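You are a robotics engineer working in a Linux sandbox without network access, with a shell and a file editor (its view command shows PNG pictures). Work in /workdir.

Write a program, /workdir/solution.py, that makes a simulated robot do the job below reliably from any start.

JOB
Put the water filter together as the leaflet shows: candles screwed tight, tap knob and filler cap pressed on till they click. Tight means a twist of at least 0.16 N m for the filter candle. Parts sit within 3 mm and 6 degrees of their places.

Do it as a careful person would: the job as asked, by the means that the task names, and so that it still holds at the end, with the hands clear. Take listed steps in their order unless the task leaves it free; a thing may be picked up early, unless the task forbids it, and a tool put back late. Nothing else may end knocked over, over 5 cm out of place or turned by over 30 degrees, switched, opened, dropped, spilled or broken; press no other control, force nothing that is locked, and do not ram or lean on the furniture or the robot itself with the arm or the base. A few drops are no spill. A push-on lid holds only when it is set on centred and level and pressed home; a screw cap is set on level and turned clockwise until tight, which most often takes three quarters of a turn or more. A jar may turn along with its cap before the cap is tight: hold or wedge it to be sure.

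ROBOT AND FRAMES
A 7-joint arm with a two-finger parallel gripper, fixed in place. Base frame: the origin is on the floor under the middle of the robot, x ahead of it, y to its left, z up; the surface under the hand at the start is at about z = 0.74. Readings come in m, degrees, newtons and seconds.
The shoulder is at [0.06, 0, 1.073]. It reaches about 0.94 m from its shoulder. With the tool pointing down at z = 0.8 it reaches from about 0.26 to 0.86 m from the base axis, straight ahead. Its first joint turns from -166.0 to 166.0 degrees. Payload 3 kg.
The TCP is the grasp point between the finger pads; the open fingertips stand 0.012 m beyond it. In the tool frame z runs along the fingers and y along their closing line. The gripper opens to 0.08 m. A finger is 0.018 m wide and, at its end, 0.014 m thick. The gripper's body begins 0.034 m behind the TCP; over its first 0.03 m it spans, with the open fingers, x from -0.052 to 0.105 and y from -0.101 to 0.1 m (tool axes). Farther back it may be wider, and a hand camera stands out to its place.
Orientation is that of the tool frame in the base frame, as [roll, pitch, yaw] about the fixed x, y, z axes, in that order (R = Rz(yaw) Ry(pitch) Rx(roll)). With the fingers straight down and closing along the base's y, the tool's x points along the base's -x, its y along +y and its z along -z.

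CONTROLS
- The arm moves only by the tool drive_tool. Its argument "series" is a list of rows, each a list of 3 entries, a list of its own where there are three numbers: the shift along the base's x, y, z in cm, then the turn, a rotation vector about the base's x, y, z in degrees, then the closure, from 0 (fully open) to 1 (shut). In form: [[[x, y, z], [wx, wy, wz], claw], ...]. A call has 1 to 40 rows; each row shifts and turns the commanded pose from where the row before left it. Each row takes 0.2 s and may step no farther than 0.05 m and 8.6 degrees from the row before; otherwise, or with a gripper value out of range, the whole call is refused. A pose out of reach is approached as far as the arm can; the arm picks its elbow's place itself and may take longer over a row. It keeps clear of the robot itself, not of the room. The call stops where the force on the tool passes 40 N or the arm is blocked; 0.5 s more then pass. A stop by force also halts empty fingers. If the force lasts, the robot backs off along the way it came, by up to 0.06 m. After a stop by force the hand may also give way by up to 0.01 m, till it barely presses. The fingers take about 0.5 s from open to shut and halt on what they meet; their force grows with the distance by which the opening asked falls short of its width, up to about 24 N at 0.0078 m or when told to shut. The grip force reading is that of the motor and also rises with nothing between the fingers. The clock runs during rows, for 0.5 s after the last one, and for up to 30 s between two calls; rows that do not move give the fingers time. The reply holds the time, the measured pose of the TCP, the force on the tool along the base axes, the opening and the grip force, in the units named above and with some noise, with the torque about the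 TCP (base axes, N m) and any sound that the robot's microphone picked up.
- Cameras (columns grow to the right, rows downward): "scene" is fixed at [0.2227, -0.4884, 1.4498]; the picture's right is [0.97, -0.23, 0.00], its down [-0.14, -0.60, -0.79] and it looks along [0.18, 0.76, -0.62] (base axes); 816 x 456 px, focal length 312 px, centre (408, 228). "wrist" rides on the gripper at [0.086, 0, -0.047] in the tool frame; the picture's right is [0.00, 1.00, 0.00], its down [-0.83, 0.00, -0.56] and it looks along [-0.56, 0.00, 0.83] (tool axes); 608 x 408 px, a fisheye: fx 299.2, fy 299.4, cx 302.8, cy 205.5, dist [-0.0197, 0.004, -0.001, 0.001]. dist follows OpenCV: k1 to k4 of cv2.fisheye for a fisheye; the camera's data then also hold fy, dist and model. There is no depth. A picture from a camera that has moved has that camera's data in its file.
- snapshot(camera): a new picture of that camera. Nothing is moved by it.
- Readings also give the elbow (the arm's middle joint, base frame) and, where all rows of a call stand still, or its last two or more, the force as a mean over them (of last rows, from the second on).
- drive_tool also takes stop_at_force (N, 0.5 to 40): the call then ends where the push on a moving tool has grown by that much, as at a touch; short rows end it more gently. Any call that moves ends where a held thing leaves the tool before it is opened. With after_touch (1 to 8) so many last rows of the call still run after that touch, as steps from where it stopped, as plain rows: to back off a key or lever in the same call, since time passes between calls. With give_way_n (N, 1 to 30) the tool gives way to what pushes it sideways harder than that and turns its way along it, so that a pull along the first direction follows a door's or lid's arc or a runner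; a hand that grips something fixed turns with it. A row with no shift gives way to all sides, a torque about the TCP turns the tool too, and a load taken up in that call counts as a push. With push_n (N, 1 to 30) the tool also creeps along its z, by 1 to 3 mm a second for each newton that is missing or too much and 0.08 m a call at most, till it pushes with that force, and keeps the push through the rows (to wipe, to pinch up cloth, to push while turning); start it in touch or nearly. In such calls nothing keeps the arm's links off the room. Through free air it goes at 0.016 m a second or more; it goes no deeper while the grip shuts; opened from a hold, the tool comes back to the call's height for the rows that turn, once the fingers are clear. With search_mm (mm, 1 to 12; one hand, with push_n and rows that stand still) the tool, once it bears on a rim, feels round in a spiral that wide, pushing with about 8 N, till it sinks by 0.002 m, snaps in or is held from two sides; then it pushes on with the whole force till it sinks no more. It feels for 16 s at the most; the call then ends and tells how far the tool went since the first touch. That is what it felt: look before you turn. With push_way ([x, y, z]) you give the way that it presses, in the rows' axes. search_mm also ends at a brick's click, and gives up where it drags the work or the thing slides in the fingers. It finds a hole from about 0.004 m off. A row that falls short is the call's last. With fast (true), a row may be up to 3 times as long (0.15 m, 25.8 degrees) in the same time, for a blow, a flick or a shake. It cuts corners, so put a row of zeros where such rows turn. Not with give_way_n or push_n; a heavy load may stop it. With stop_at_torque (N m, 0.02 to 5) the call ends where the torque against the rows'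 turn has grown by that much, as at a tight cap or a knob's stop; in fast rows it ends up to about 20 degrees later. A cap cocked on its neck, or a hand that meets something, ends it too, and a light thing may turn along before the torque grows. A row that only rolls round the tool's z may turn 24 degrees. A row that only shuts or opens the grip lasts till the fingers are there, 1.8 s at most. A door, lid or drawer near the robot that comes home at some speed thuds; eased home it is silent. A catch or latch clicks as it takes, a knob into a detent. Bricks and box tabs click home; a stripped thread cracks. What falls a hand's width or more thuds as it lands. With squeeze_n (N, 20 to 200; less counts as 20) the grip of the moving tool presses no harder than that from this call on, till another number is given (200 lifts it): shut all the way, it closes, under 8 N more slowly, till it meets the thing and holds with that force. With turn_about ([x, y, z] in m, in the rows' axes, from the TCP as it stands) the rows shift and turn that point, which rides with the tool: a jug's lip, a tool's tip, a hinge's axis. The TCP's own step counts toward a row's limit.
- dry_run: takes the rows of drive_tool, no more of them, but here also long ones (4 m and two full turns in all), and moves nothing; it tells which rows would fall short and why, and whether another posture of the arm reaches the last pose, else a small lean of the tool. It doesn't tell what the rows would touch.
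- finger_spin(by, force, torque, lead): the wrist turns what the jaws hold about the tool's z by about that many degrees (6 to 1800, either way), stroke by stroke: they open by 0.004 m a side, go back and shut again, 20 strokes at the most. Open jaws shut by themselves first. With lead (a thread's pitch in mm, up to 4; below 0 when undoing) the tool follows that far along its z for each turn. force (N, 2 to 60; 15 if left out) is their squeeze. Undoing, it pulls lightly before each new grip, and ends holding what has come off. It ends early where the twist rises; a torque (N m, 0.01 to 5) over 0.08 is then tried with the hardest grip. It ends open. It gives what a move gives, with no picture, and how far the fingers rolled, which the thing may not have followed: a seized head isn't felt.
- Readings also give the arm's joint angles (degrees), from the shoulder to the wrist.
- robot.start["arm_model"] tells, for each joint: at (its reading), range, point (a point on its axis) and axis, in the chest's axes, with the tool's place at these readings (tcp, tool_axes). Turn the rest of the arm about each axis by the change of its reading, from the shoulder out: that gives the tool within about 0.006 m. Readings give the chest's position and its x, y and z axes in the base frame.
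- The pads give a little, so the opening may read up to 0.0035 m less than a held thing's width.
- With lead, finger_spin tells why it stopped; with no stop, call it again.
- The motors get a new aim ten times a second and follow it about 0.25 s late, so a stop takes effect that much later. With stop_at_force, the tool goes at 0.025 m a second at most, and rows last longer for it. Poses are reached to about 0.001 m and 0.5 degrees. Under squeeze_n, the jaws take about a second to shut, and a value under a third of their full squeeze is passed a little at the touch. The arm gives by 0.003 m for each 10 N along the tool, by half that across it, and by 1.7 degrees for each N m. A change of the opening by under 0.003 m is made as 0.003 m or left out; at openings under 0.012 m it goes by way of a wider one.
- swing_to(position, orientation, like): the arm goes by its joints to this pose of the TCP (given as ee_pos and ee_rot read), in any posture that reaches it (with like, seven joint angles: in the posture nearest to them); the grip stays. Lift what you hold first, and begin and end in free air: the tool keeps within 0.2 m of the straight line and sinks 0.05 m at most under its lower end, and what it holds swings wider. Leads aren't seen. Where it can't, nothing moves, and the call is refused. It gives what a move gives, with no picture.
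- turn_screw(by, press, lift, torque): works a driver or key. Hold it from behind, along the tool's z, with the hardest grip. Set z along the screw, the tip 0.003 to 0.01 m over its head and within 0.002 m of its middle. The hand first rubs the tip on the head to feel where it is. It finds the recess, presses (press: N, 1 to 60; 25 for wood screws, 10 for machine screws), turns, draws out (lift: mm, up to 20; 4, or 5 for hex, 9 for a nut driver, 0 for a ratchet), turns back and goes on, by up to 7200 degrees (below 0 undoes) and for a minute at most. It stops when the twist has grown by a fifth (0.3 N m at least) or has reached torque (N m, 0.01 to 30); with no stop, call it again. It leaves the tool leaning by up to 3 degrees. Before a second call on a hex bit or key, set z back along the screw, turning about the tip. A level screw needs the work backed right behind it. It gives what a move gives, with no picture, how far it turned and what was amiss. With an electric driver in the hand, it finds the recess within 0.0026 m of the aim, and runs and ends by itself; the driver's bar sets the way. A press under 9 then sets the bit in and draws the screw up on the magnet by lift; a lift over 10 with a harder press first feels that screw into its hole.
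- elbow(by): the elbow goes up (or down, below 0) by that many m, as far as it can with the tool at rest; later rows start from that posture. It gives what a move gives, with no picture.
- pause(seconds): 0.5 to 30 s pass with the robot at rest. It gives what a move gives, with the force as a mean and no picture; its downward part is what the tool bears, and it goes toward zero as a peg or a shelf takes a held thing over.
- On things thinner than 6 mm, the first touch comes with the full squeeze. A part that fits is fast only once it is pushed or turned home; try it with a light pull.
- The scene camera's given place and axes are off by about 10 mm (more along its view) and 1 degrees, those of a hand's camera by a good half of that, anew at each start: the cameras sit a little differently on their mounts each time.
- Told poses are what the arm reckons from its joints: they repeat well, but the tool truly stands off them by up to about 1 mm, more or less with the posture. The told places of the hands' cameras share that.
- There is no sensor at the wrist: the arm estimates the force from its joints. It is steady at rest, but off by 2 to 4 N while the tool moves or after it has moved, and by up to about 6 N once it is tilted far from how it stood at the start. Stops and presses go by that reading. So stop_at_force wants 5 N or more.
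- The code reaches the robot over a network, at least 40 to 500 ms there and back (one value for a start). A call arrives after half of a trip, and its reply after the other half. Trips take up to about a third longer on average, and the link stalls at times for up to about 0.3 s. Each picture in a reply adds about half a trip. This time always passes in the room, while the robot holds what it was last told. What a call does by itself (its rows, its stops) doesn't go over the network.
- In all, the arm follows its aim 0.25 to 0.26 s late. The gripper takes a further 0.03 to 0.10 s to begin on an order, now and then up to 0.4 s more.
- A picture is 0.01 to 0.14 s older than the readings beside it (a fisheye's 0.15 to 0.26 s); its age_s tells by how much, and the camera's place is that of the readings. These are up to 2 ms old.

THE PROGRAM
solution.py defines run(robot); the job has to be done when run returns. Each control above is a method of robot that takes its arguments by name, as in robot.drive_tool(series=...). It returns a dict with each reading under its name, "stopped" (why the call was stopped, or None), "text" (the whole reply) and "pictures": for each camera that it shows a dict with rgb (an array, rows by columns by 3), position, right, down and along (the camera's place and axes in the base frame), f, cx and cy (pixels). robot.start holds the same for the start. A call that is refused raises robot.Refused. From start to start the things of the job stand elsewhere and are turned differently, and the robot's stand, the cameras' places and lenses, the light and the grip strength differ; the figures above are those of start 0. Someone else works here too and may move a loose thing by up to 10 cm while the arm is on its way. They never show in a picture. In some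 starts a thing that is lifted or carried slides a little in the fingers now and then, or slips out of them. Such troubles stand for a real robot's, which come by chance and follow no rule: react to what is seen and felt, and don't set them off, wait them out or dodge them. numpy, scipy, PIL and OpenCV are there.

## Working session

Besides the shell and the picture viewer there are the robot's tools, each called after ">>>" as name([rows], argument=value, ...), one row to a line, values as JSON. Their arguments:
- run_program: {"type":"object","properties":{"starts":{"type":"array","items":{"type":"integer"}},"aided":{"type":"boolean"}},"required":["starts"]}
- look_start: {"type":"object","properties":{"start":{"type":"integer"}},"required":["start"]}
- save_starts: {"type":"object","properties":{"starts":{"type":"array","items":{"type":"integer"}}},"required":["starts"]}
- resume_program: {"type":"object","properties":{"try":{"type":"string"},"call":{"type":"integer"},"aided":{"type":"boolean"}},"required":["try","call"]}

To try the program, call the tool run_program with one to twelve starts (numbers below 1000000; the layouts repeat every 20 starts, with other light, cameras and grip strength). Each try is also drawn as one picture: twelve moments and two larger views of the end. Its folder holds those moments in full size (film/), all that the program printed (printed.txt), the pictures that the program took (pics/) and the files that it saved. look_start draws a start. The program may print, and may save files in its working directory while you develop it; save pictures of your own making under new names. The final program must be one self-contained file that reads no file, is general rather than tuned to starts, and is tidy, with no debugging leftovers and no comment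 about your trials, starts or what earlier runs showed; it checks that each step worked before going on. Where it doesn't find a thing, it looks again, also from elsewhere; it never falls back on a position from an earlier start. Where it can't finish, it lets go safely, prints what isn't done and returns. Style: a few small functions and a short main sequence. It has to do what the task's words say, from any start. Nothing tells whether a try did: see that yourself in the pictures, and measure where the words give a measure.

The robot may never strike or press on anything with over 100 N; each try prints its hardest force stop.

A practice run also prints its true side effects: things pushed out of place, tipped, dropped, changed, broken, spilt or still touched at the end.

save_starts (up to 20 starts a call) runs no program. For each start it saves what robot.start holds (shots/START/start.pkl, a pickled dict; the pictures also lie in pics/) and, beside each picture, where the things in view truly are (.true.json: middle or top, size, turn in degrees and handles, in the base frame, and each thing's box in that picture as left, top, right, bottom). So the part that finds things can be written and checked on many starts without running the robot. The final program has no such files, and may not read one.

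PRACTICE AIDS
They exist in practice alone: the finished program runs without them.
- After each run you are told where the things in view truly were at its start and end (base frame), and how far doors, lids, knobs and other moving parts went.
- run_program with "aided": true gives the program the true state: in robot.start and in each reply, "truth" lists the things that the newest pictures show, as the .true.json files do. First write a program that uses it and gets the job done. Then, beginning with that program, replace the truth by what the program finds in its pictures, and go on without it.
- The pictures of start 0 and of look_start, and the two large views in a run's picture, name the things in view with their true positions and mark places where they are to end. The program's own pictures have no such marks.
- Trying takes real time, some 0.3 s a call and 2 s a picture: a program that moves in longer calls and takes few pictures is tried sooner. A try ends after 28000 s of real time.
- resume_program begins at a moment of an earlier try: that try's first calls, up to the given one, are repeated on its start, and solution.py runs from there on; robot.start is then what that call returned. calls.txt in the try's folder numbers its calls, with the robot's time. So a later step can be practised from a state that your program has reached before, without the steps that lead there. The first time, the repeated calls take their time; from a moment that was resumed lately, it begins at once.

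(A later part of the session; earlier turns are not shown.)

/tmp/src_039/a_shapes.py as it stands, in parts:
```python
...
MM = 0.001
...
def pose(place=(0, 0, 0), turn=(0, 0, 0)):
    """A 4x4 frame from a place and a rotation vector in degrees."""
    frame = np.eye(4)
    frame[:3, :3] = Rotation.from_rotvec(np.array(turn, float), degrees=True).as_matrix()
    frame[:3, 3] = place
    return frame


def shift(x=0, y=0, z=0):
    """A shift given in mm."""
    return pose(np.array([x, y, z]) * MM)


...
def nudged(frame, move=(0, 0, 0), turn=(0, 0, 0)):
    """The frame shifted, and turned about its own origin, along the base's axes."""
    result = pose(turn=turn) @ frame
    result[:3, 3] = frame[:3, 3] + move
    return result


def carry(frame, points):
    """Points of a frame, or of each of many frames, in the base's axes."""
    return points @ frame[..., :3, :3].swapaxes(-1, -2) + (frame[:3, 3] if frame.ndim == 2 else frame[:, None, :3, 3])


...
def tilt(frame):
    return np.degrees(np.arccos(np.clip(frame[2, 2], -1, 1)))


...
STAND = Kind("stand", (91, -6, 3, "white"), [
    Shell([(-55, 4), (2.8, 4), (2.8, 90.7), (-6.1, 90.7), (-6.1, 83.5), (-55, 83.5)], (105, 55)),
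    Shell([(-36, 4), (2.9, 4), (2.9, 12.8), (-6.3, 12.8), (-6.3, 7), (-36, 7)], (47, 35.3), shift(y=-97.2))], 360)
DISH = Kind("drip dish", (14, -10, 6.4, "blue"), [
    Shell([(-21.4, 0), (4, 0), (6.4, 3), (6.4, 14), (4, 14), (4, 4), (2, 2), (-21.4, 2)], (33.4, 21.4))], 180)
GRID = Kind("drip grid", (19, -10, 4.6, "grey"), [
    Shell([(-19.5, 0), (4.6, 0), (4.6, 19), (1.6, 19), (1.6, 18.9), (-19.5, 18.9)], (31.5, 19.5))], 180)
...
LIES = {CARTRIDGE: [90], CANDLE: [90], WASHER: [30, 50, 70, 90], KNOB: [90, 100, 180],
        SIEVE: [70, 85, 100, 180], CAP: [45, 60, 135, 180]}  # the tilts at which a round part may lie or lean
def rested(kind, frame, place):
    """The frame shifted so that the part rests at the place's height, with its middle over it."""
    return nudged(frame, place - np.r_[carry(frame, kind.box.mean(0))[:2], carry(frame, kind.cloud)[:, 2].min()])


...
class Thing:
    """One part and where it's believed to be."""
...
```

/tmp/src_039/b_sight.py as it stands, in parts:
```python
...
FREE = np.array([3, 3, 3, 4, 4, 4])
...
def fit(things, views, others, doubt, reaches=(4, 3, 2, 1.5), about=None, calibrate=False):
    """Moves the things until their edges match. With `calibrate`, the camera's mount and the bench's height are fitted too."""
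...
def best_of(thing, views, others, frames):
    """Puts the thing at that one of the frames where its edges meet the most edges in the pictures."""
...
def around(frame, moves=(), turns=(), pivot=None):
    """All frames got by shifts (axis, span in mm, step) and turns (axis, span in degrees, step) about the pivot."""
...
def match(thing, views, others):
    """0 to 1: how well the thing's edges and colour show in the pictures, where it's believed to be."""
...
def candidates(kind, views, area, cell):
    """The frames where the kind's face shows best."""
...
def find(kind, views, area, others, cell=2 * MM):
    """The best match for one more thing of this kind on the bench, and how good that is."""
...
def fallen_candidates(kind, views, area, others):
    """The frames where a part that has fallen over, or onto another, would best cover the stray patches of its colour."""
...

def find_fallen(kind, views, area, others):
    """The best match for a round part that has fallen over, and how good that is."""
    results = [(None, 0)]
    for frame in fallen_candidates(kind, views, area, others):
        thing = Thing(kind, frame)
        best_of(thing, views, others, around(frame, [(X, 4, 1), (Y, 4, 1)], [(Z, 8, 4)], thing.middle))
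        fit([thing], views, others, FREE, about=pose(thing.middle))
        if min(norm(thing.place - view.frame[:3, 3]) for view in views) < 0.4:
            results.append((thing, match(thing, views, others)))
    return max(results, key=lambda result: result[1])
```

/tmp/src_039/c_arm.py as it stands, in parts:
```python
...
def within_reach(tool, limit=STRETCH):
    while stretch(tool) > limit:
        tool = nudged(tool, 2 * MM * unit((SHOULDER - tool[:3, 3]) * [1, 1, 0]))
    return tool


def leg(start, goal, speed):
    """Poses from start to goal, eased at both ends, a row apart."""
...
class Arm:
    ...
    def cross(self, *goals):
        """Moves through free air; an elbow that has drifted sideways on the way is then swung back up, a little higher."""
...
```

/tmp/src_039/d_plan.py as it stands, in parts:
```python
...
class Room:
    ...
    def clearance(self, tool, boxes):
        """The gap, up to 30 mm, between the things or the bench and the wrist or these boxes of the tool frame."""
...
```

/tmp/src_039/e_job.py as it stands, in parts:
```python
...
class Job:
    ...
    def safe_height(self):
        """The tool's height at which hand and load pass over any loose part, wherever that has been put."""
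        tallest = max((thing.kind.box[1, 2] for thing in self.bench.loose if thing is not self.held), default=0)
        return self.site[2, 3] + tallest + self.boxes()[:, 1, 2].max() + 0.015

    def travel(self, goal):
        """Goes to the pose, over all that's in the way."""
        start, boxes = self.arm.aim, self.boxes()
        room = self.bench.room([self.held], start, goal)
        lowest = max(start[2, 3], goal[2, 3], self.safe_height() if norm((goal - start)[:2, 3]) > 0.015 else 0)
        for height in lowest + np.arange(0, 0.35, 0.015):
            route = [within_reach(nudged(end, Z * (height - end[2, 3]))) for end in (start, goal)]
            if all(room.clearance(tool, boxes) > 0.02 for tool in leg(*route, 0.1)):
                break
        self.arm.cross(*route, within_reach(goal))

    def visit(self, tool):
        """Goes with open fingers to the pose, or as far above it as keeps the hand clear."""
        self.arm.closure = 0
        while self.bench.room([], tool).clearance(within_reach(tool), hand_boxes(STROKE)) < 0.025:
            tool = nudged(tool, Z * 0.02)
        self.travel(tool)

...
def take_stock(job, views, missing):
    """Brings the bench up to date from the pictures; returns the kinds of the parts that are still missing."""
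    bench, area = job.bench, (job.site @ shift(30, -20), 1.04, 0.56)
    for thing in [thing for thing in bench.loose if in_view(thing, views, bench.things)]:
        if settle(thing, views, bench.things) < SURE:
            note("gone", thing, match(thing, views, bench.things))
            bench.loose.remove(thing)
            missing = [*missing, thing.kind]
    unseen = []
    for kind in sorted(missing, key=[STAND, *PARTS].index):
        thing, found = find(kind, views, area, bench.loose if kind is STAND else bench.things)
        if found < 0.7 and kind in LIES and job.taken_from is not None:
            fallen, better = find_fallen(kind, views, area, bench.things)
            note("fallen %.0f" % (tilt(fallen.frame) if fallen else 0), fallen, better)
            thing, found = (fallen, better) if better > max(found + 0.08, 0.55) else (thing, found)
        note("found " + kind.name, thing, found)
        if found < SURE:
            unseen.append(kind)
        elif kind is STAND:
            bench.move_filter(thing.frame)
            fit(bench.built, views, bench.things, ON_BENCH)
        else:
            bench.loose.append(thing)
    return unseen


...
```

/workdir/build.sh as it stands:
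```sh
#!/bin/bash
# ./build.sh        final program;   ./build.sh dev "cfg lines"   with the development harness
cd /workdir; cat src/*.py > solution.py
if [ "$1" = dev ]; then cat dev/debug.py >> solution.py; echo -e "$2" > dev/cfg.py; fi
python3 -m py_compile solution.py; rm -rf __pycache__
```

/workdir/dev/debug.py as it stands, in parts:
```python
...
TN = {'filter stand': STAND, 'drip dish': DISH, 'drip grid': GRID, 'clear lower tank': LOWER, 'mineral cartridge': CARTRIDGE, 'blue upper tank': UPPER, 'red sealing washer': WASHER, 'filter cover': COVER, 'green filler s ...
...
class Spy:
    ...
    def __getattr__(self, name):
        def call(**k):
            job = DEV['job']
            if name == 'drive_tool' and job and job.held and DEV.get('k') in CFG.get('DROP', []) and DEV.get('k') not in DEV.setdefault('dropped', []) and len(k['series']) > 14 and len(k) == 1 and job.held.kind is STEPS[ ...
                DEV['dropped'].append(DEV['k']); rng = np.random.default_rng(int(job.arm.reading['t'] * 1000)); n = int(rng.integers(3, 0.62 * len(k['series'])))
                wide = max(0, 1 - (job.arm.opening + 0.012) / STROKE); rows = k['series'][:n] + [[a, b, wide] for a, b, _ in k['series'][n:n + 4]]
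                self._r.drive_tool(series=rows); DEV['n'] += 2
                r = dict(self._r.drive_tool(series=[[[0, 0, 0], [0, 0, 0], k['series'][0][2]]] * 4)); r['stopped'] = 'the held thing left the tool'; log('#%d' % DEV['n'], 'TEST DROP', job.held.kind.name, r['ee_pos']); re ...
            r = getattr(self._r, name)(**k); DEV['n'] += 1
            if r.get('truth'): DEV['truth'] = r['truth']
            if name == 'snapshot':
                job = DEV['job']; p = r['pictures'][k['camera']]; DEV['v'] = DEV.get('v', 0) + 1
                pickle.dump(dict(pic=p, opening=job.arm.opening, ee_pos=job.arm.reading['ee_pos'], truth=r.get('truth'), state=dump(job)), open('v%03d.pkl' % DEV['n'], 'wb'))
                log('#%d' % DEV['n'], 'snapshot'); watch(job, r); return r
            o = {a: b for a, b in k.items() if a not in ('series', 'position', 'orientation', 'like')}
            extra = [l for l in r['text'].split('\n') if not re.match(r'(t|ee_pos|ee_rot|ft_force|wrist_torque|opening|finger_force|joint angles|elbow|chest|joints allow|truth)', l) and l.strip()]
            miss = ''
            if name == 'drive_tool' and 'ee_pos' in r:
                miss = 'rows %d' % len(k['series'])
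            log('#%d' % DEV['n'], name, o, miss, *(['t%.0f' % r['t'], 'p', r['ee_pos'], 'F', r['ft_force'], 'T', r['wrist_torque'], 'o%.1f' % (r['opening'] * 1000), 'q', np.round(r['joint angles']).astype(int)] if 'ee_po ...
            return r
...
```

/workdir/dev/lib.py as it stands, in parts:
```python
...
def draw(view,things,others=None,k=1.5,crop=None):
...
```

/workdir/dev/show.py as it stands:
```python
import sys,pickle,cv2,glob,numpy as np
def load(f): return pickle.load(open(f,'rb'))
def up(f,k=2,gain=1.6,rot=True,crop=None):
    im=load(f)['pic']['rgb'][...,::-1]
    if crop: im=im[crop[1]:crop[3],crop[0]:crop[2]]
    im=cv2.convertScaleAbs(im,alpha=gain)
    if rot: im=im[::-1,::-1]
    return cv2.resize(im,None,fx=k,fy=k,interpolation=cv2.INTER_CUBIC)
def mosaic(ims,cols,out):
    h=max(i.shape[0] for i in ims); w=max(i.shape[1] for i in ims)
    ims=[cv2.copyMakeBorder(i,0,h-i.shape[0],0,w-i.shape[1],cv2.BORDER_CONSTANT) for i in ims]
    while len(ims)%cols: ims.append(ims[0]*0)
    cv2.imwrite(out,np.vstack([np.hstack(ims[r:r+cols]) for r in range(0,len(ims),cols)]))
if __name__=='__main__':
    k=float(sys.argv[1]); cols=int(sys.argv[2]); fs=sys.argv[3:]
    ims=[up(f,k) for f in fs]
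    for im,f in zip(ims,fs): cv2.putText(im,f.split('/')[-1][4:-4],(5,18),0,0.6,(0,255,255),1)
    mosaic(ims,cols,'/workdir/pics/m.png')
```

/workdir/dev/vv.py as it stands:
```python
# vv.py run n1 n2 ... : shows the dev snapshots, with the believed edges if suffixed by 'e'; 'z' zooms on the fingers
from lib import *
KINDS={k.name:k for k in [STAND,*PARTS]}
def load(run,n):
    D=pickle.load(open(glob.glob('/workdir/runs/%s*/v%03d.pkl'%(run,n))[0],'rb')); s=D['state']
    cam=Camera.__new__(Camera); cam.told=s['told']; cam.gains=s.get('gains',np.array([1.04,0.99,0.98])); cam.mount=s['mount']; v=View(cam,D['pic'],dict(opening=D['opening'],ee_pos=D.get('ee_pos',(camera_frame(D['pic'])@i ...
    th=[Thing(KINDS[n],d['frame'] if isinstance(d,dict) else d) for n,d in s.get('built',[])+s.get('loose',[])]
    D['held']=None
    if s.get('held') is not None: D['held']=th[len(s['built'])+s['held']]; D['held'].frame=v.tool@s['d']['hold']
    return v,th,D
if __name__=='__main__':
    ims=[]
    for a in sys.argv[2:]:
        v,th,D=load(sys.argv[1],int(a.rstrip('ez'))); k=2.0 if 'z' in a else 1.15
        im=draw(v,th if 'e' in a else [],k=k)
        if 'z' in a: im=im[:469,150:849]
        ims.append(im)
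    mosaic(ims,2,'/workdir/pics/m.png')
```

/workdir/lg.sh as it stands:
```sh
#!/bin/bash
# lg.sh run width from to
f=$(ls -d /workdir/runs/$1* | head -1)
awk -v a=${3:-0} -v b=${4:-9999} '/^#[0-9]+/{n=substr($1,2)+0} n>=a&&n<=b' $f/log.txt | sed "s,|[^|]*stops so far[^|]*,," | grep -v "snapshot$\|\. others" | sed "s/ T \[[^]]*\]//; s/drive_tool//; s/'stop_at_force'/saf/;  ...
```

```bash
cd /workdir; ./lg.sh 039_start78 200 19 45 | head -50; echo; ./lg.sh 039_start75 200 19 40 | head -40; cd dev; python3 vv.py 039_start78 21e 23e 27e 30 32 34
```

```text
#19 {} t39 p [0.5862, 0.3434, 0.9725] F [1.5, 0.3, 0.8] o80.0 
 . calibrated [0.85 0.9 0.81 0.9 0.87 0.94] stand m0.87 S [515.6 573. 740.1] up [0. 0.] yaw -45.0 H [206.8 177.6 193.4] err [0.2 0.6 2.4] tilt 0
 . found upper tank tank m0.81 S [-289.1 56.3 0.] up [0. -0.] yaw 1.6 H [453.8 329.1 140.2] err [-0. 1.2 0.1] tilt 0
 . found lower tank tank m0.72 S [-286.5 -120.8 0.] up [-0. 0.] yaw -16.3 H [510.3 161.6 127.7] err [0.4 0.8 0.1] tilt 0
 . found cover cover m0.82 S [247.1 42.3 0.] up [0. -0.] yaw 0.3 H [-34.4 133.2 245.4] err [0.2 0.2 0.2] tilt 0
 . found drip dish dish m0.81 S [-59.4 -195. -0.] up [0. -0.] yaw -21.4 H [326.3 14.5 167.2] err [0.7 0.1 0.1] tilt 0
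 . found filler sieve sieve m0.86 S [164.1 -209.7 0.] up [0. 0.] yaw 0.0 H [125.8 -75.5 210.5] err [0.3 0.7 0.6] tilt 0
 . found filler cap cap m0.89 S [262.4 -202.6 -0.] up [0. 0.] yaw -0.0 H [33. -102.3 230.5] err [-0.1 0.1 0.7] tilt 0
 . found drip grid grid m0.84 S [74.8 -186.6 -0.] up [0. 0.] yaw 3.4 H [200.1 -23.3 194.5] err [-0.4 0.1 0.6] tilt 0
 . found mineral cartridge cartridge m0.80 S [-157.7 -208.8 0.] up [0. -0.] yaw 0.0 H [421.2 35. 146.8] err [0.4 0.8 0.6] tilt 0
 . found filter candle candle m0.77 S [377.8 -88.2 0.] up [0. 0.] yaw 0.0 H [-111.1 -34. 261.7] err [0.4 0.5 0.1] tilt 0
 . found filter candle candle m0.77 S [165.8 -54.1 0.] up [-0. -0.] yaw -0.0 H [72.4 70.3 222.2] err [0.6 0.5 0.1] tilt 0
 . found filter candle candle m0.77 S [250.2 -65.4 0.] up [-0. 0.] yaw -0.0 H [-1.4 30.9 238.1] err [0.2 0.8 0.1] tilt 0
 . found sealing washer washer m0.92 S [274. -135.9 -0.] up [0. 0.] yaw -0.0 H [0.2 -43.5 237.7] err [0.3 0.1 0.1] tilt 0
 . found sealing washer washer m0.93 S [149.9 -144.2 0.] up [0. 0.] yaw -0.0 H [117. -9. 212.5] err [-0.3 0. 0.1] tilt 0
 . found sealing washer washer m0.89 S [314.2 -52.7 0.] up [0. 0.] yaw 0.0 H [-64.4 21. 251.7] err [0.5 0.6 0.1] tilt 0
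 . found tap knob knob m0.84 S [372.8 -210. 0.] up [-0. 0.] yaw 0.0 H [-66. -146.9 251.8] err [-0.3 0.8 0.1] tilt 0
mount [-2.35 -4.48 8.2] [0.21 -0.18 -0.49] z 0.7408
#21 {} t55 p [0.5863, 0.3434, 0.9725] F [1.7, 0.3, 0.7] o80.0 
=== checkpoint 0 call 21 cpu 18
#22 {} t60 p [0.3418, 0.4387, 0.8708] F [0.7, 0.3, 2.9] o14.6 
 . confirm rival 0.79 dish m0.79 S [-59.9 -194.8 0.] up [-0. 0.] yaw -21.4 H [10.8 38.5 129.7] err [0.5 0.5 0.8] tilt 0
#24 {saf: 6} t66 p [0.3424, 0.4382, 0.7607] F [1.6, 0.1, 1.2] o14.6 
#25 {saf: 6} t69 p [0.3412, 0.4379, 0.7597] F [0.6, 0.2, 2.3] o14.6 
 . confirm rival 0.68 dish m0.66 S [-59.6 -193.7 0.] up [-0. 0.] yaw -21.9 H [-8.9 38.5 20.6] err [1.5 1. 0.8] tilt 0
 . joint dish m0.71 S [-59.9 -194.6 0.] up [-0. 0.] yaw -21.6 H [-7.9 38.4 20.5] err [0.7 0.6 0.8] tilt 0
#27 {} t70 p [0.3413, 0.4379, 0.7596] F [0.5, 0.1, 2.2] o1.9 
#28 {} t72 p [0.341, 0.4377, 0.789] F [1.5, -1.1, 0.1] o1.9 
 . load 0 0.9 px 0.00 dish m0.69 S [-60.3 -195.8 29.7] up [0.2 0.7] yaw -21.1 H [-7. 38.5 19.9] err [0.6 0.1 1.6] tilt 0
#30 {} t75 p [0.4438, 0.4655, 0.8834] F [0.4, -0.6, 1.0] o0.0 heard: thud| 10: the held thing left the tool; the commanded pose is now the measured one
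 . TRUE SLIDE drip dish [105.1 14.4 107.7] tilt 180 at [0.351 0.457 0.747]
 . MISHAP dish m0.00 S [-12.7 -113.7 124.4] up [0.2 -0.] yaw -4.3 H [-7.1 38.5 20.] err [75.3 44.5 125.2] tilt 180
#32 {} t77 p [0.4435, 0.4657, 0.9333] F [0.6, 0.1, 0.2] o0.0 
 . seated [0.6 -3.3 -2.6] 1.0 dish m-0.01 S [0.6 -100.5 4.4] up [-1. -0.4] yaw -0.4 H [7.6 24.5 189.7] err [93.8 44.5 5.2] tilt 180
#34 {} t80 p [0.4433, 0.4658, 0.9335] F [1.0, -0.8, 1.2] o0.0 
 . seated [0.8 -1.8 -5.3] 1.8 dish m-0.02 S [0.8 -99. 1.7] up [1.3 -1.2] yaw 0.3 H [-3.8 1.9 194.4] err [95.2 45.1 2.6] tilt 180
#36 {} t86 p [0.406, 0.5035, 0.9301] F [1.4, 0.0, -0.3] o79.4 
#38 {} t90 p [0.4239, 0.481, 0.9302] F [1.0, -0.4, 1.2] o79.4 
#40 {} t94 p [0.4465, 0.4991, 0.9299] F [0.7, 0.3, 0.7] o79.4 
#41 swing_to {} t96 p [0.4463, 0.4989, 0.9905] F [1.5, -1.1, 1.2] o79.4 
#42 {} t98 p [0.4462, 0.4995, 0.9295] F [0.4, 0.7, 0.3] o79.4 
 . found drip dish dish m0.39 S [-35.3 -197.5 0.] up [0. -0.] yaw -0.7 H [-89.9 51.2 188.8] err [0.1 1.2 0.8] tilt 180
#44 {} t106 p [0.3746, 0.6577, 1.0101] F [1.6, -0.9, 1.8] o79.4 

#19 {} t37 p [0.576, 0.2971, 0.9896] F [-0.2, 0.4, 1.1] o80.0 
#21 {} t41 p [0.5686, 0.3041, 0.9697] F [2.0, 0.1, -0.3] o80.0 
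 . calibrated [0.87 0.9 0.8 0.85 0.8 0.96] stand m0.85 S [515.2 571.9 737.7] up [0. 0.] yaw -45.0 H [207.4 219.2 193.2] err [-0.3 -0.5 0.] tilt 0
 . found upper tank tank m0.70 S [-296.5 85.6 -0.] up [-0. 0.] yaw -1.9 H [451.7 400.4 141.2] err [-0.8 0.1 -2.3] tilt 0
 . found lower tank tank m0.64 S [-224.1 -84.3 0.] up [-0. -0.] yaw -1.3 H [441.5 216. 143.] err [-0.5 0.3 -2.3] tilt 0
 . found cover cover m0.79 S [285.9 68.6 0.] up [-0. -0.] yaw -9.5 H [-78.3 186.7 254.4] err [-0.2 -0.9 -2.2] tilt 0
 . found drip dish dish m0.72 S [-39.4 -181.2 0.] up [0. -0.] yaw 0.5 H [303.8 62.1 172.3] err [0.1 -0.3 -2.3] tilt 0
 . found filler sieve sieve m0.75 S [177.2 -208.6 0.] up [0. 0.] yaw 0.0 H [113.6 -37.2 212.8] err [-0.2 -0.9 -1.7] tilt 0
 . found filler cap cap m0.79 S [262. -211.6 -0.] up [-0. 0.] yaw -0.0 H [36.6 -68.8 229.3] err [0.6 -1. -1.7] tilt 0
 . found drip grid grid m0.78 S [80. -221.3 0.] up [-0. -0.] yaw -8.1 H [207.2 -16.1 192.8] err [-0.9 -0.1 -1.8] tilt 0
 . found mineral cartridge cartridge m0.77 S [-174.8 -229.8 0.] up [0. 0.] yaw 0.0 H [444.4 62.4 142.1] err [-1. 0.1 -1.8] tilt 0
 . found filter candle candle m0.72 S [363.8 -49.2 0.] up [0. 0.] yaw 0.0 H [-110.9 49.3 261.1] err [0.4 -0.3 -2.3] tilt 0
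 . found filter candle candle m0.68 S [253.3 -48.4 0.] up [0. 0.] yaw 0.0 H [-9.6 87.6 239.5] err [-0.1 -0.6 -2.3] tilt 0
 . found filter candle candle m0.68 S [178. -51.8 0.] up [-0. -0.] yaw 0.0 H [60.9 110. 224.4] err [-0.7 -0.6 -2.3] tilt 0
 . found sealing washer washer m0.90 S [177.8 -119.5 0.] up [0. 0.] yaw -0.0 H [83.5 46.5 219.5] err [-0.7 -0.3 -2.3] tilt 0
 . found sealing washer washer m0.89 S [238.1 -139.9 0.] up [0. 0.] yaw 0.0 H [34.8 6.8 229.8] err [-0.5 -0.4 -2.3] tilt 0
 . found sealing washer washer m0.87 S [335.1 -127.7 -0.] up [0. 0.] yaw 0.0 H [-58.5 -14.7 249.8] err [-0.3 -0.5 -2.3] tilt 0
 . found tap knob knob m0.77 S [335.7 -194.7 0.] up [-0. -0.] yaw -0.0 H [-36.8 -77.9 245.] err [0.7 -1.2 -2.3] tilt 0
mount [4.97 7.9 8.75] [-0.3 0.54 -0.21] z 0.7389
#23 {} t57 p [0.5686, 0.304, 0.9697] F [2.1, 0.0, -0.6] o80.0 
=== checkpoint 0 call 23 cpu 17
#24 {} t62 p [0.378, 0.4362, 0.866] F [3.1, -0.3, 1.6] o14.0 
 . confirm rival 0.83 dish m0.83 S [-39. -180.7 -0.] up [-0. -0.] yaw 0.6 H [14.8 38.5 126.7] err [0.5 -0.4 -1.1] tilt 0
#26 {saf: 6} t69 p [0.3789, 0.4361, 0.7579] F [-0.1, -0.2, 0.7] o14.0 
 . confirm rival 0.53 dish m0.54 S [-39.2 -180.3 -0.] up [-0. -0.] yaw 0.8 H [-7.9 38.9 21.1] err [0.6 0. -1.1] tilt 0
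 . joint dish m0.70 S [-39.1 -180.7 -0.] up [-0. -0.] yaw 0.6 H [-7.6 38.8 21.1] err [0.5 -0.3 -1.1] tilt 0
#28 {} t71 p [0.3788, 0.4361, 0.7579] F [-0.1, -0.3, 0.7] o2.0 
#29 {} t72 p [0.3787, 0.4361, 0.7879] F [0.4, 0.4, -0.4] o2.0 
 . load 0 1.4 px 0.00 dish m0.58 S [-39. -181. 29.6] up [-0.2 1.3] yaw 0.5 H [-7.3 38.5 21.5] err [0.4 -0.5 -1.5] tilt 0
#31 {} t75 p [0.4526, 0.4635, 0.882] F [-0.3, -1.1, 0.8] o0.0 heard: thud| 10: the held thing left the tool; the commanded pose is now the measured one
 . TRUE SLIDE drip dish [67.8 13.2 104.1] tilt 18 at [0.393 0.479 0.755]
 . MISHAP dish m0.00 S [-6.2 -108.8 124.] up [0. 0.4] yaw 0.1 H [-7.4 38.5 21.5] err [40.6 20.2 114.9] tilt 18
#33 {} t77 p [0.4527, 0.4634, 0.9318] F [0.9, 0.4, -0.8] o0.0 
 . seated [0.9 -0.1 -2.9] 1.3 dish m-0.01 S [0.9 -97.3 4.1] up [-0.6 -1.1] yaw 0.0 H [20. 30.7 189.3] err [53.6 23.3 -5.] tilt 18
#35 {} t80 p [0.4524, 0.4639, 0.9318] F [0.4, 0.0, 0.7] o0.0 
 . seated [0.4 -0.7 -5.7] 1.9 dish m-0.02 S [0.4 -97.9 1.3] up [1.5 1.3] yaw 0.6 H [6.7 9. 195.2] err [53.2 23.2 -7.8] tilt 18
#37 {} t86 p [0.4136, 0.501, 0.9303] F [2.2, 0.9, 1.5] o79.6 
#39 {} t90 p [0.4308, 0.4789, 0.9302] F [1.0, 0.7, -1.8] o79.6 Traceback (most recent call last):
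  File "/workdir/dev/vv.py", line 14, in <module>
    v,th,D=load(sys.argv[1],int(a.rstrip('ez'))); k=2.0 if 'z' in a else 1.15
           ~~~~^^^^^^^^^^^^^^^^^^^^^^^^^^^^^^^^^
  File "/workdir/dev/vv.py", line 5, in load
    D=pickle.load(open(glob.glob('/workdir/runs/%s*/v%03d.pkl'%(run,n))[0],'rb')); s=D['state']
                       ~~~~~~~~~~~~~~~~~~~~~~~~~~~~~~~~~~~~~~~~~~~~~~~~^^^
IndexError: list index out of range
```

```bash
cd /workdir; cat dev/lib.py | head -40; cat dev/t_fallen.py; ls runs/039_start75 | grep "^v0[3-6]" | tr '\n' ' '; ./lg.sh 039_start75 160 39 62
```

```text
import os,sys,pickle,glob,time
for f in ('a_shapes','b_sight','c_arm','d_plan'): exec(open(f'/workdir/src/{f}.py').read())
sys.path.insert(0,'/workdir/dev')
from show import mosaic
def draw(view,things,others=None,k=1.5,crop=None):
    im=(255*(view.lens['rgb'][...,::-1]/np.percentile(view.lens['rgb'],99.5)).clip(0,1)**0.75).astype('u1'); im=cv2.resize(im,None,fx=k,fy=k,interpolation=cv2.INTER_CUBIC); al=[]
    for t in things:
        e=view.edges_of(t,others if others is not None else things)
        if not len(e): continue
        for p in (view.project(carry(t.frame,e[:,0]))+0.5)*k-0.5: cv2.circle(im,(int(p[0]*16),int(p[1]*16)),int(6*k),(0,0,255),-1,cv2.LINE_AA,4); al.append(p)
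    if crop and al:
        lo=np.maximum(np.min(al,0)-crop*k,0).astype(int); hi=(np.max(al,0)+crop*k).astype(int); im=im[lo[1]:hi[1],lo[0]:hi[0]]
    return im[::-1,::-1].copy()
TN={'filter stand':STAND,'drip dish':DISH,'drip grid':GRID,'clear lower tank':LOWER,'mineral cartridge':CARTRIDGE,'blue upper tank':UPPER,'red sealing washer':WASHER,'filter cover':COVER,'green filler sieve':SIEVE,'blue tap knob':KNOB,'filter candle':CANDLE,'blue filler cap':CAP}
def truth_things(tr):
    d={(t['name'],tuple(t['centre'])):t for t in tr}; out=[]
    for t in d.values():
        if t['name'] not in TN: continue
        k=TN[t['name']]; T=pose([*t['centre'][:2],t['foot_top_z'][0]],Z*t['yaw'])@shift(y={STAND:39,LOWER:30}.get(k,0)); out.append(Thing(k,T))
    return out
def err(t,TT):
    c=[q for q in TT if q.kind is t.kind]
    if not c: return np.full(4,np.nan)
    q=min(c,key=lambda q:norm(q.place-t.place)); P=t.kind.period
    return np.r_[(t.place-q.place)/MM,((bearing(t.frame[:3,0])-bearing(q.frame[:3,0])+P/2)%P-P/2) if P else 0]
from vv import *
import time,sys
CASES=[('026_start49',CANDLE,[272,274,276]),('026_start49',CANDLE,[278,280,282,284,286,290]),('026_start44',SIEVE,[317,319,323]),('026_start44',SIEVE,[328,330,332]),('026_start44',SIEVE,[334,336,338,340,342,344]),('026_start45',WASHER,[197,199,201]),('026_start45',WASHER,[203,205,207,209,213,217])]
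ims=[]
for run,kind,ns in CASES:
    L=[load(run,n) for n in ns]; views=[l[0] for l in L]; th=L[0][1]; site=L[0][2]['state']['d']['site']
    tr=[t for l in L for t in l[2]['truth'] if t['tilt']>20][:1]
    t0=time.time(); area=(site@shift(30,-20),1.04,0.56)
    up=find(kind,views,area,th)[1]; thing,m=find_fallen(kind,views,area,th)
    print(run,kind.name,'up %.2f fallen %.2f'%(up,m),'tilt %.0f'%tilt(thing.frame) if thing else '',[( ((thing.middle-t['centre'])*1000).round(1),t['tilt']) for t in tr if thing],'%.0fs'%(time.time()-t0))
v030.pkl v032.pkl v034.pkl v036.pkl v038.pkl v040.pkl v042.pkl v044.pkl v046.pkl v048.pkl v050.pkl v052.pkl v054.pkl v056.pkl v058.pkl v060.pkl v062.pkl v064.pkl v066.pkl v068.pkl #39 {} t90 p [0.4308, 0.4789, 0.9302] F [1.0, 0.7, -1.8] o79.6 
#41 {} t94 p [0.4532, 0.4962, 0.93] F [1.3, -0.2, 0.9] o79.6 
 . found drip dish dish m0.45 S [-23.1 -157.2 0.] up [0. 0.] yaw 8.4 H [-63.2 26.8 191.1] err [-5.6 -2.1 -9.1] tilt 18
#43 {} t102 p [0.3737, 0.6559, 1.0086] F [0.9, -1.8, 0.6] o79.6 
#45 {} t106 p [0.4149, 0.5857, 0.9887] F [-1.0, 2.2, 0.8] o79.6 
#47 {} t112 p [0.4287, 0.4158, 1.0292] F [-0.1, 0.3, 1.3] o79.6 
#49 {} t116 p [0.5707, 0.36, 0.9992] F [1.3, 1.1, 0.4] o79.6 
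#51 {} t121 p [0.6198, 0.2814, 0.9891] F [1.0, 0.0, 0.4] o79.6 
#53 {} t126 p [0.6123, 0.2882, 0.9688] F [2.0, -0.6, 0.7] o79.6 
 . found drip dish dish m0.48 S [-29.5 -153.2 0.] up [0. -0.] yaw 0.3 H [329.9 80.2 165.6] err [-7.3 5.3 -9.1] tilt 18
#55 {} t133 p [0.4037, 0.4491, 0.8661] F [0.7, 0.3, 1.2] o14.0 
 . confirm rival 0.51 dish m0.53 S [-23.3 -153.4 0.] up [0. -0.] yaw -0.0 H [14.7 31.2 126.9] err [-3. 0.8 -9.1] tilt 18
#57 {saf: 6} t139 p [0.4077, 0.4447, 0.7606] F [0.2, 0.5, 2.0] o14.0  25: FORCE
 . confirm rival 0.43 dish m0.45 S [-24.3 -154.7 0.] up [0. -0.] yaw -0.7 H [-6.3 38.3 23.6] err [-4.7 0.6 -9.1] tilt 18
 . joint dish m0.41 S [-24.3 -154.8 0.] up [0. -0.] yaw -1.4 H [-6.2 38.3 23.5] err [-4.7 0.5 -9.1] tilt 18
#59 {saf: 6} t140 p [0.4078, 0.4444, 0.7606] F [0.6, 0.8, 2.2] o14.0 | 3: FORCE
 . confirm rival 0.35 dish m0.34 S [-22.2 -154.8 0.] up [-0. -0.] yaw 2.8 H [-5.3 36.7 23.5] err [-3.3 -1. -9.1] tilt 18
 . joint dish m0.41 S [-22.3 -154.8 0.] up [-0. -0.] yaw 3.0 H [-5.3 36.8 23.5] err [-3.4 -0.9 -9.1] tilt 18
#61 {saf: 6} t142 p [0.4099, 0.4439, 0.7607] F [0.9, 0.3, 0.6] o14.0 | 3: FORCE
 . confirm rival 0.39 dish m0.43 S [-20.6 -151.8 0.] up [-0. -0.] yaw 2.3 H [-9.7 36.1 24.4] err [-1. 0. -9.1] tilt 18
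 . MISHAP dish m0.00 S [-20.6 -151.8 0.] up [-0. -0.] yaw 2.3 H [-9.7 36.1 24.4] err [-1. 0. -9.1] tilt 18
```

```bash
cd /workdir; python3 - <<'EOF'
import re
p='src/b_sight.py'; s=open(p).read()
old=s[s.index('def find_fallen('):]
new='''def leaning_candidates(kind, views, area):
    """The frames where a flat part might lean on something, round the places where its face shows best."""
    for level in itertools.islice(candidates(kind, views, area, 2 * MM), 4):
        for frame in around(level, turns=[(X, 24, 12), (Y, 24, 12)]):
            yield rested(kind, frame, level[:3, 3] + 0.006 * Z)


def find_fallen(kind, views, area, others):
    """The best match for a part that has fallen over or leans on something, and how good that is."""
    if kind in LIES:
        frames, moves = fallen_candidates(kind, views, area, others), [(X, 4, 1), (Y, 4, 1)]
    else:
        frames, moves = leaning_candidates(kind, views, area), [(X, 10, 2), (Y, 10, 2), (Z, 6, 3)]
    results = [(None, 0)]
    for frame in frames:
        thing = Thing(kind, frame)
        best_of(thing, views, others, around(frame, moves, [(Z, 8, 4)], thing.middle))
        fit([thing], views, others, FREE, about=pose(thing.middle))
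        if min(norm(thing.place - view.frame[:3, 3]) for view in views) < 0.4:
            results.append((thing, match(thing, views, others)))
    return max(results, key=lambda result: result[1])
'''
open(p,'w').write(s.replace(old,new))
p='src/e_job.py'; s=open(p).read()
old=s[s.index('    def travel(self, goal):'):s.index('    def visit(self, tool):')]
new='''    def travel(self, goal):
        """Goes to the pose, over all that's in the way. On a short way a flat part is kept too low to turn over if it falls."""
        start, boxes, way = self.arm.aim, self.boxes(), norm((goal - self.arm.aim)[:2, 3])
        room, low = self.bench.room([self.held], start, goal), self.held and self.held.kind in (DISH, GRID) and way < 0.22
        lowest = max(start[2, 3], goal[2, 3], 0 if low or way < 0.015 else self.safe_height())
        for height in lowest + np.arange(0, 0.35, 0.015):
            route = [within_reach(nudged(end, Z * (height - end[2, 3]))) for end in (start, goal)]
            if all(room.clearance(tool, boxes) > (0.006 if low else 0.02) for tool in leg(*route, 0.1)):
                break
        self.arm.cross(*route, within_reach(goal))

'''
s=s.replace(old,new).replace("if found < 0.7 and kind in LIES and job.taken_from is not None:","if found < 0.7 and kind is not STAND and job.taken_from is not None:")
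open(p,'w').write(s)
EOF
cat > dev/t_lean.py <<'EOF'
from vv import *
import time,sys
CASES=eval(sys.argv[1])
for run,kind,ns in CASES:
    L=[load(run,n) for n in ns]; views=[l[0] for l in L]; th=L[0][1]; site=L[0][2]['state']['d']['site']
    tr=[t for l in L for t in l[2]['truth'] if TN.get(t['name']) is kind][:1]
    t0=time.time(); area=(site@shift(30,-20),1.04,0.56)
    up=find(kind,views,area,th)[1]; thing,m=find_fallen(kind,views,area,th)
    print(run,kind.name,'up %.2f fallen %.2f'%(up,m),'tilt %.0f'%tilt(thing.frame) if thing else '',[( ((thing.middle-t['centre'])*1000).round(1),t['tilt']) for t in tr if thing],'%.0fs'%(time.time()-t0))
    mosaic([draw(v,[thing],th+[thing],k=2.5,crop=25) for v in views[:3]],3,'/workdir/pics/m.png')
EOF
cd dev; python3 t_lean.py "[('039_start78',DISH,[37,39,43]),('039_start75',DISH,[44,46,48,50,52,54]),('039_start75',DISH,[38,40,42])]"
```

```text
039_start78 drip dish up 0.39 fallen 0.38 tilt 1 [(array([0.3, 0.8, 0.3]), 180)] 17s
039_start75 drip dish up 0.48 fallen 0.67 tilt 16 [(array([-0.6, -0.7, -1.5]), 18)] 21s
039_start75 drip dish up 0.45 fallen 0.73 tilt 18 [(array([-0.1, -0.4, -0.8]), 18)] 17s
```

```bash
cd /workdir; python3 - <<'EOF'
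p='src/b_sight.py'; s=open(p).read()
s=s.replace("yield rested(kind, frame, level[:3, 3] + 0.006 * Z)","yield rested(kind, frame, carry(level, [*kind.box.mean(0)[:2], 0.006]))")
s=s.replace("The frames where a flat part might lean","The frames where a part might lean")
open(p,'w').write(s)
p='dev/debug.py'; s=open(p).read()
s=s.replace("len(k['series']) > 14 and","len(k['series']) > (14 if DEV['k'] > 1 else 7) and").replace("int(rng.integers(3, 0.62 * len(k['series'])))","int(rng.integers(3 if DEV['k'] > 1 else 2, 0.62 * len(k['series'])))")
open(p,'w').write(s)
EOF
./build.sh dev "DROP=[0,1]\nLAST=2"
```

```text
(no output)
```

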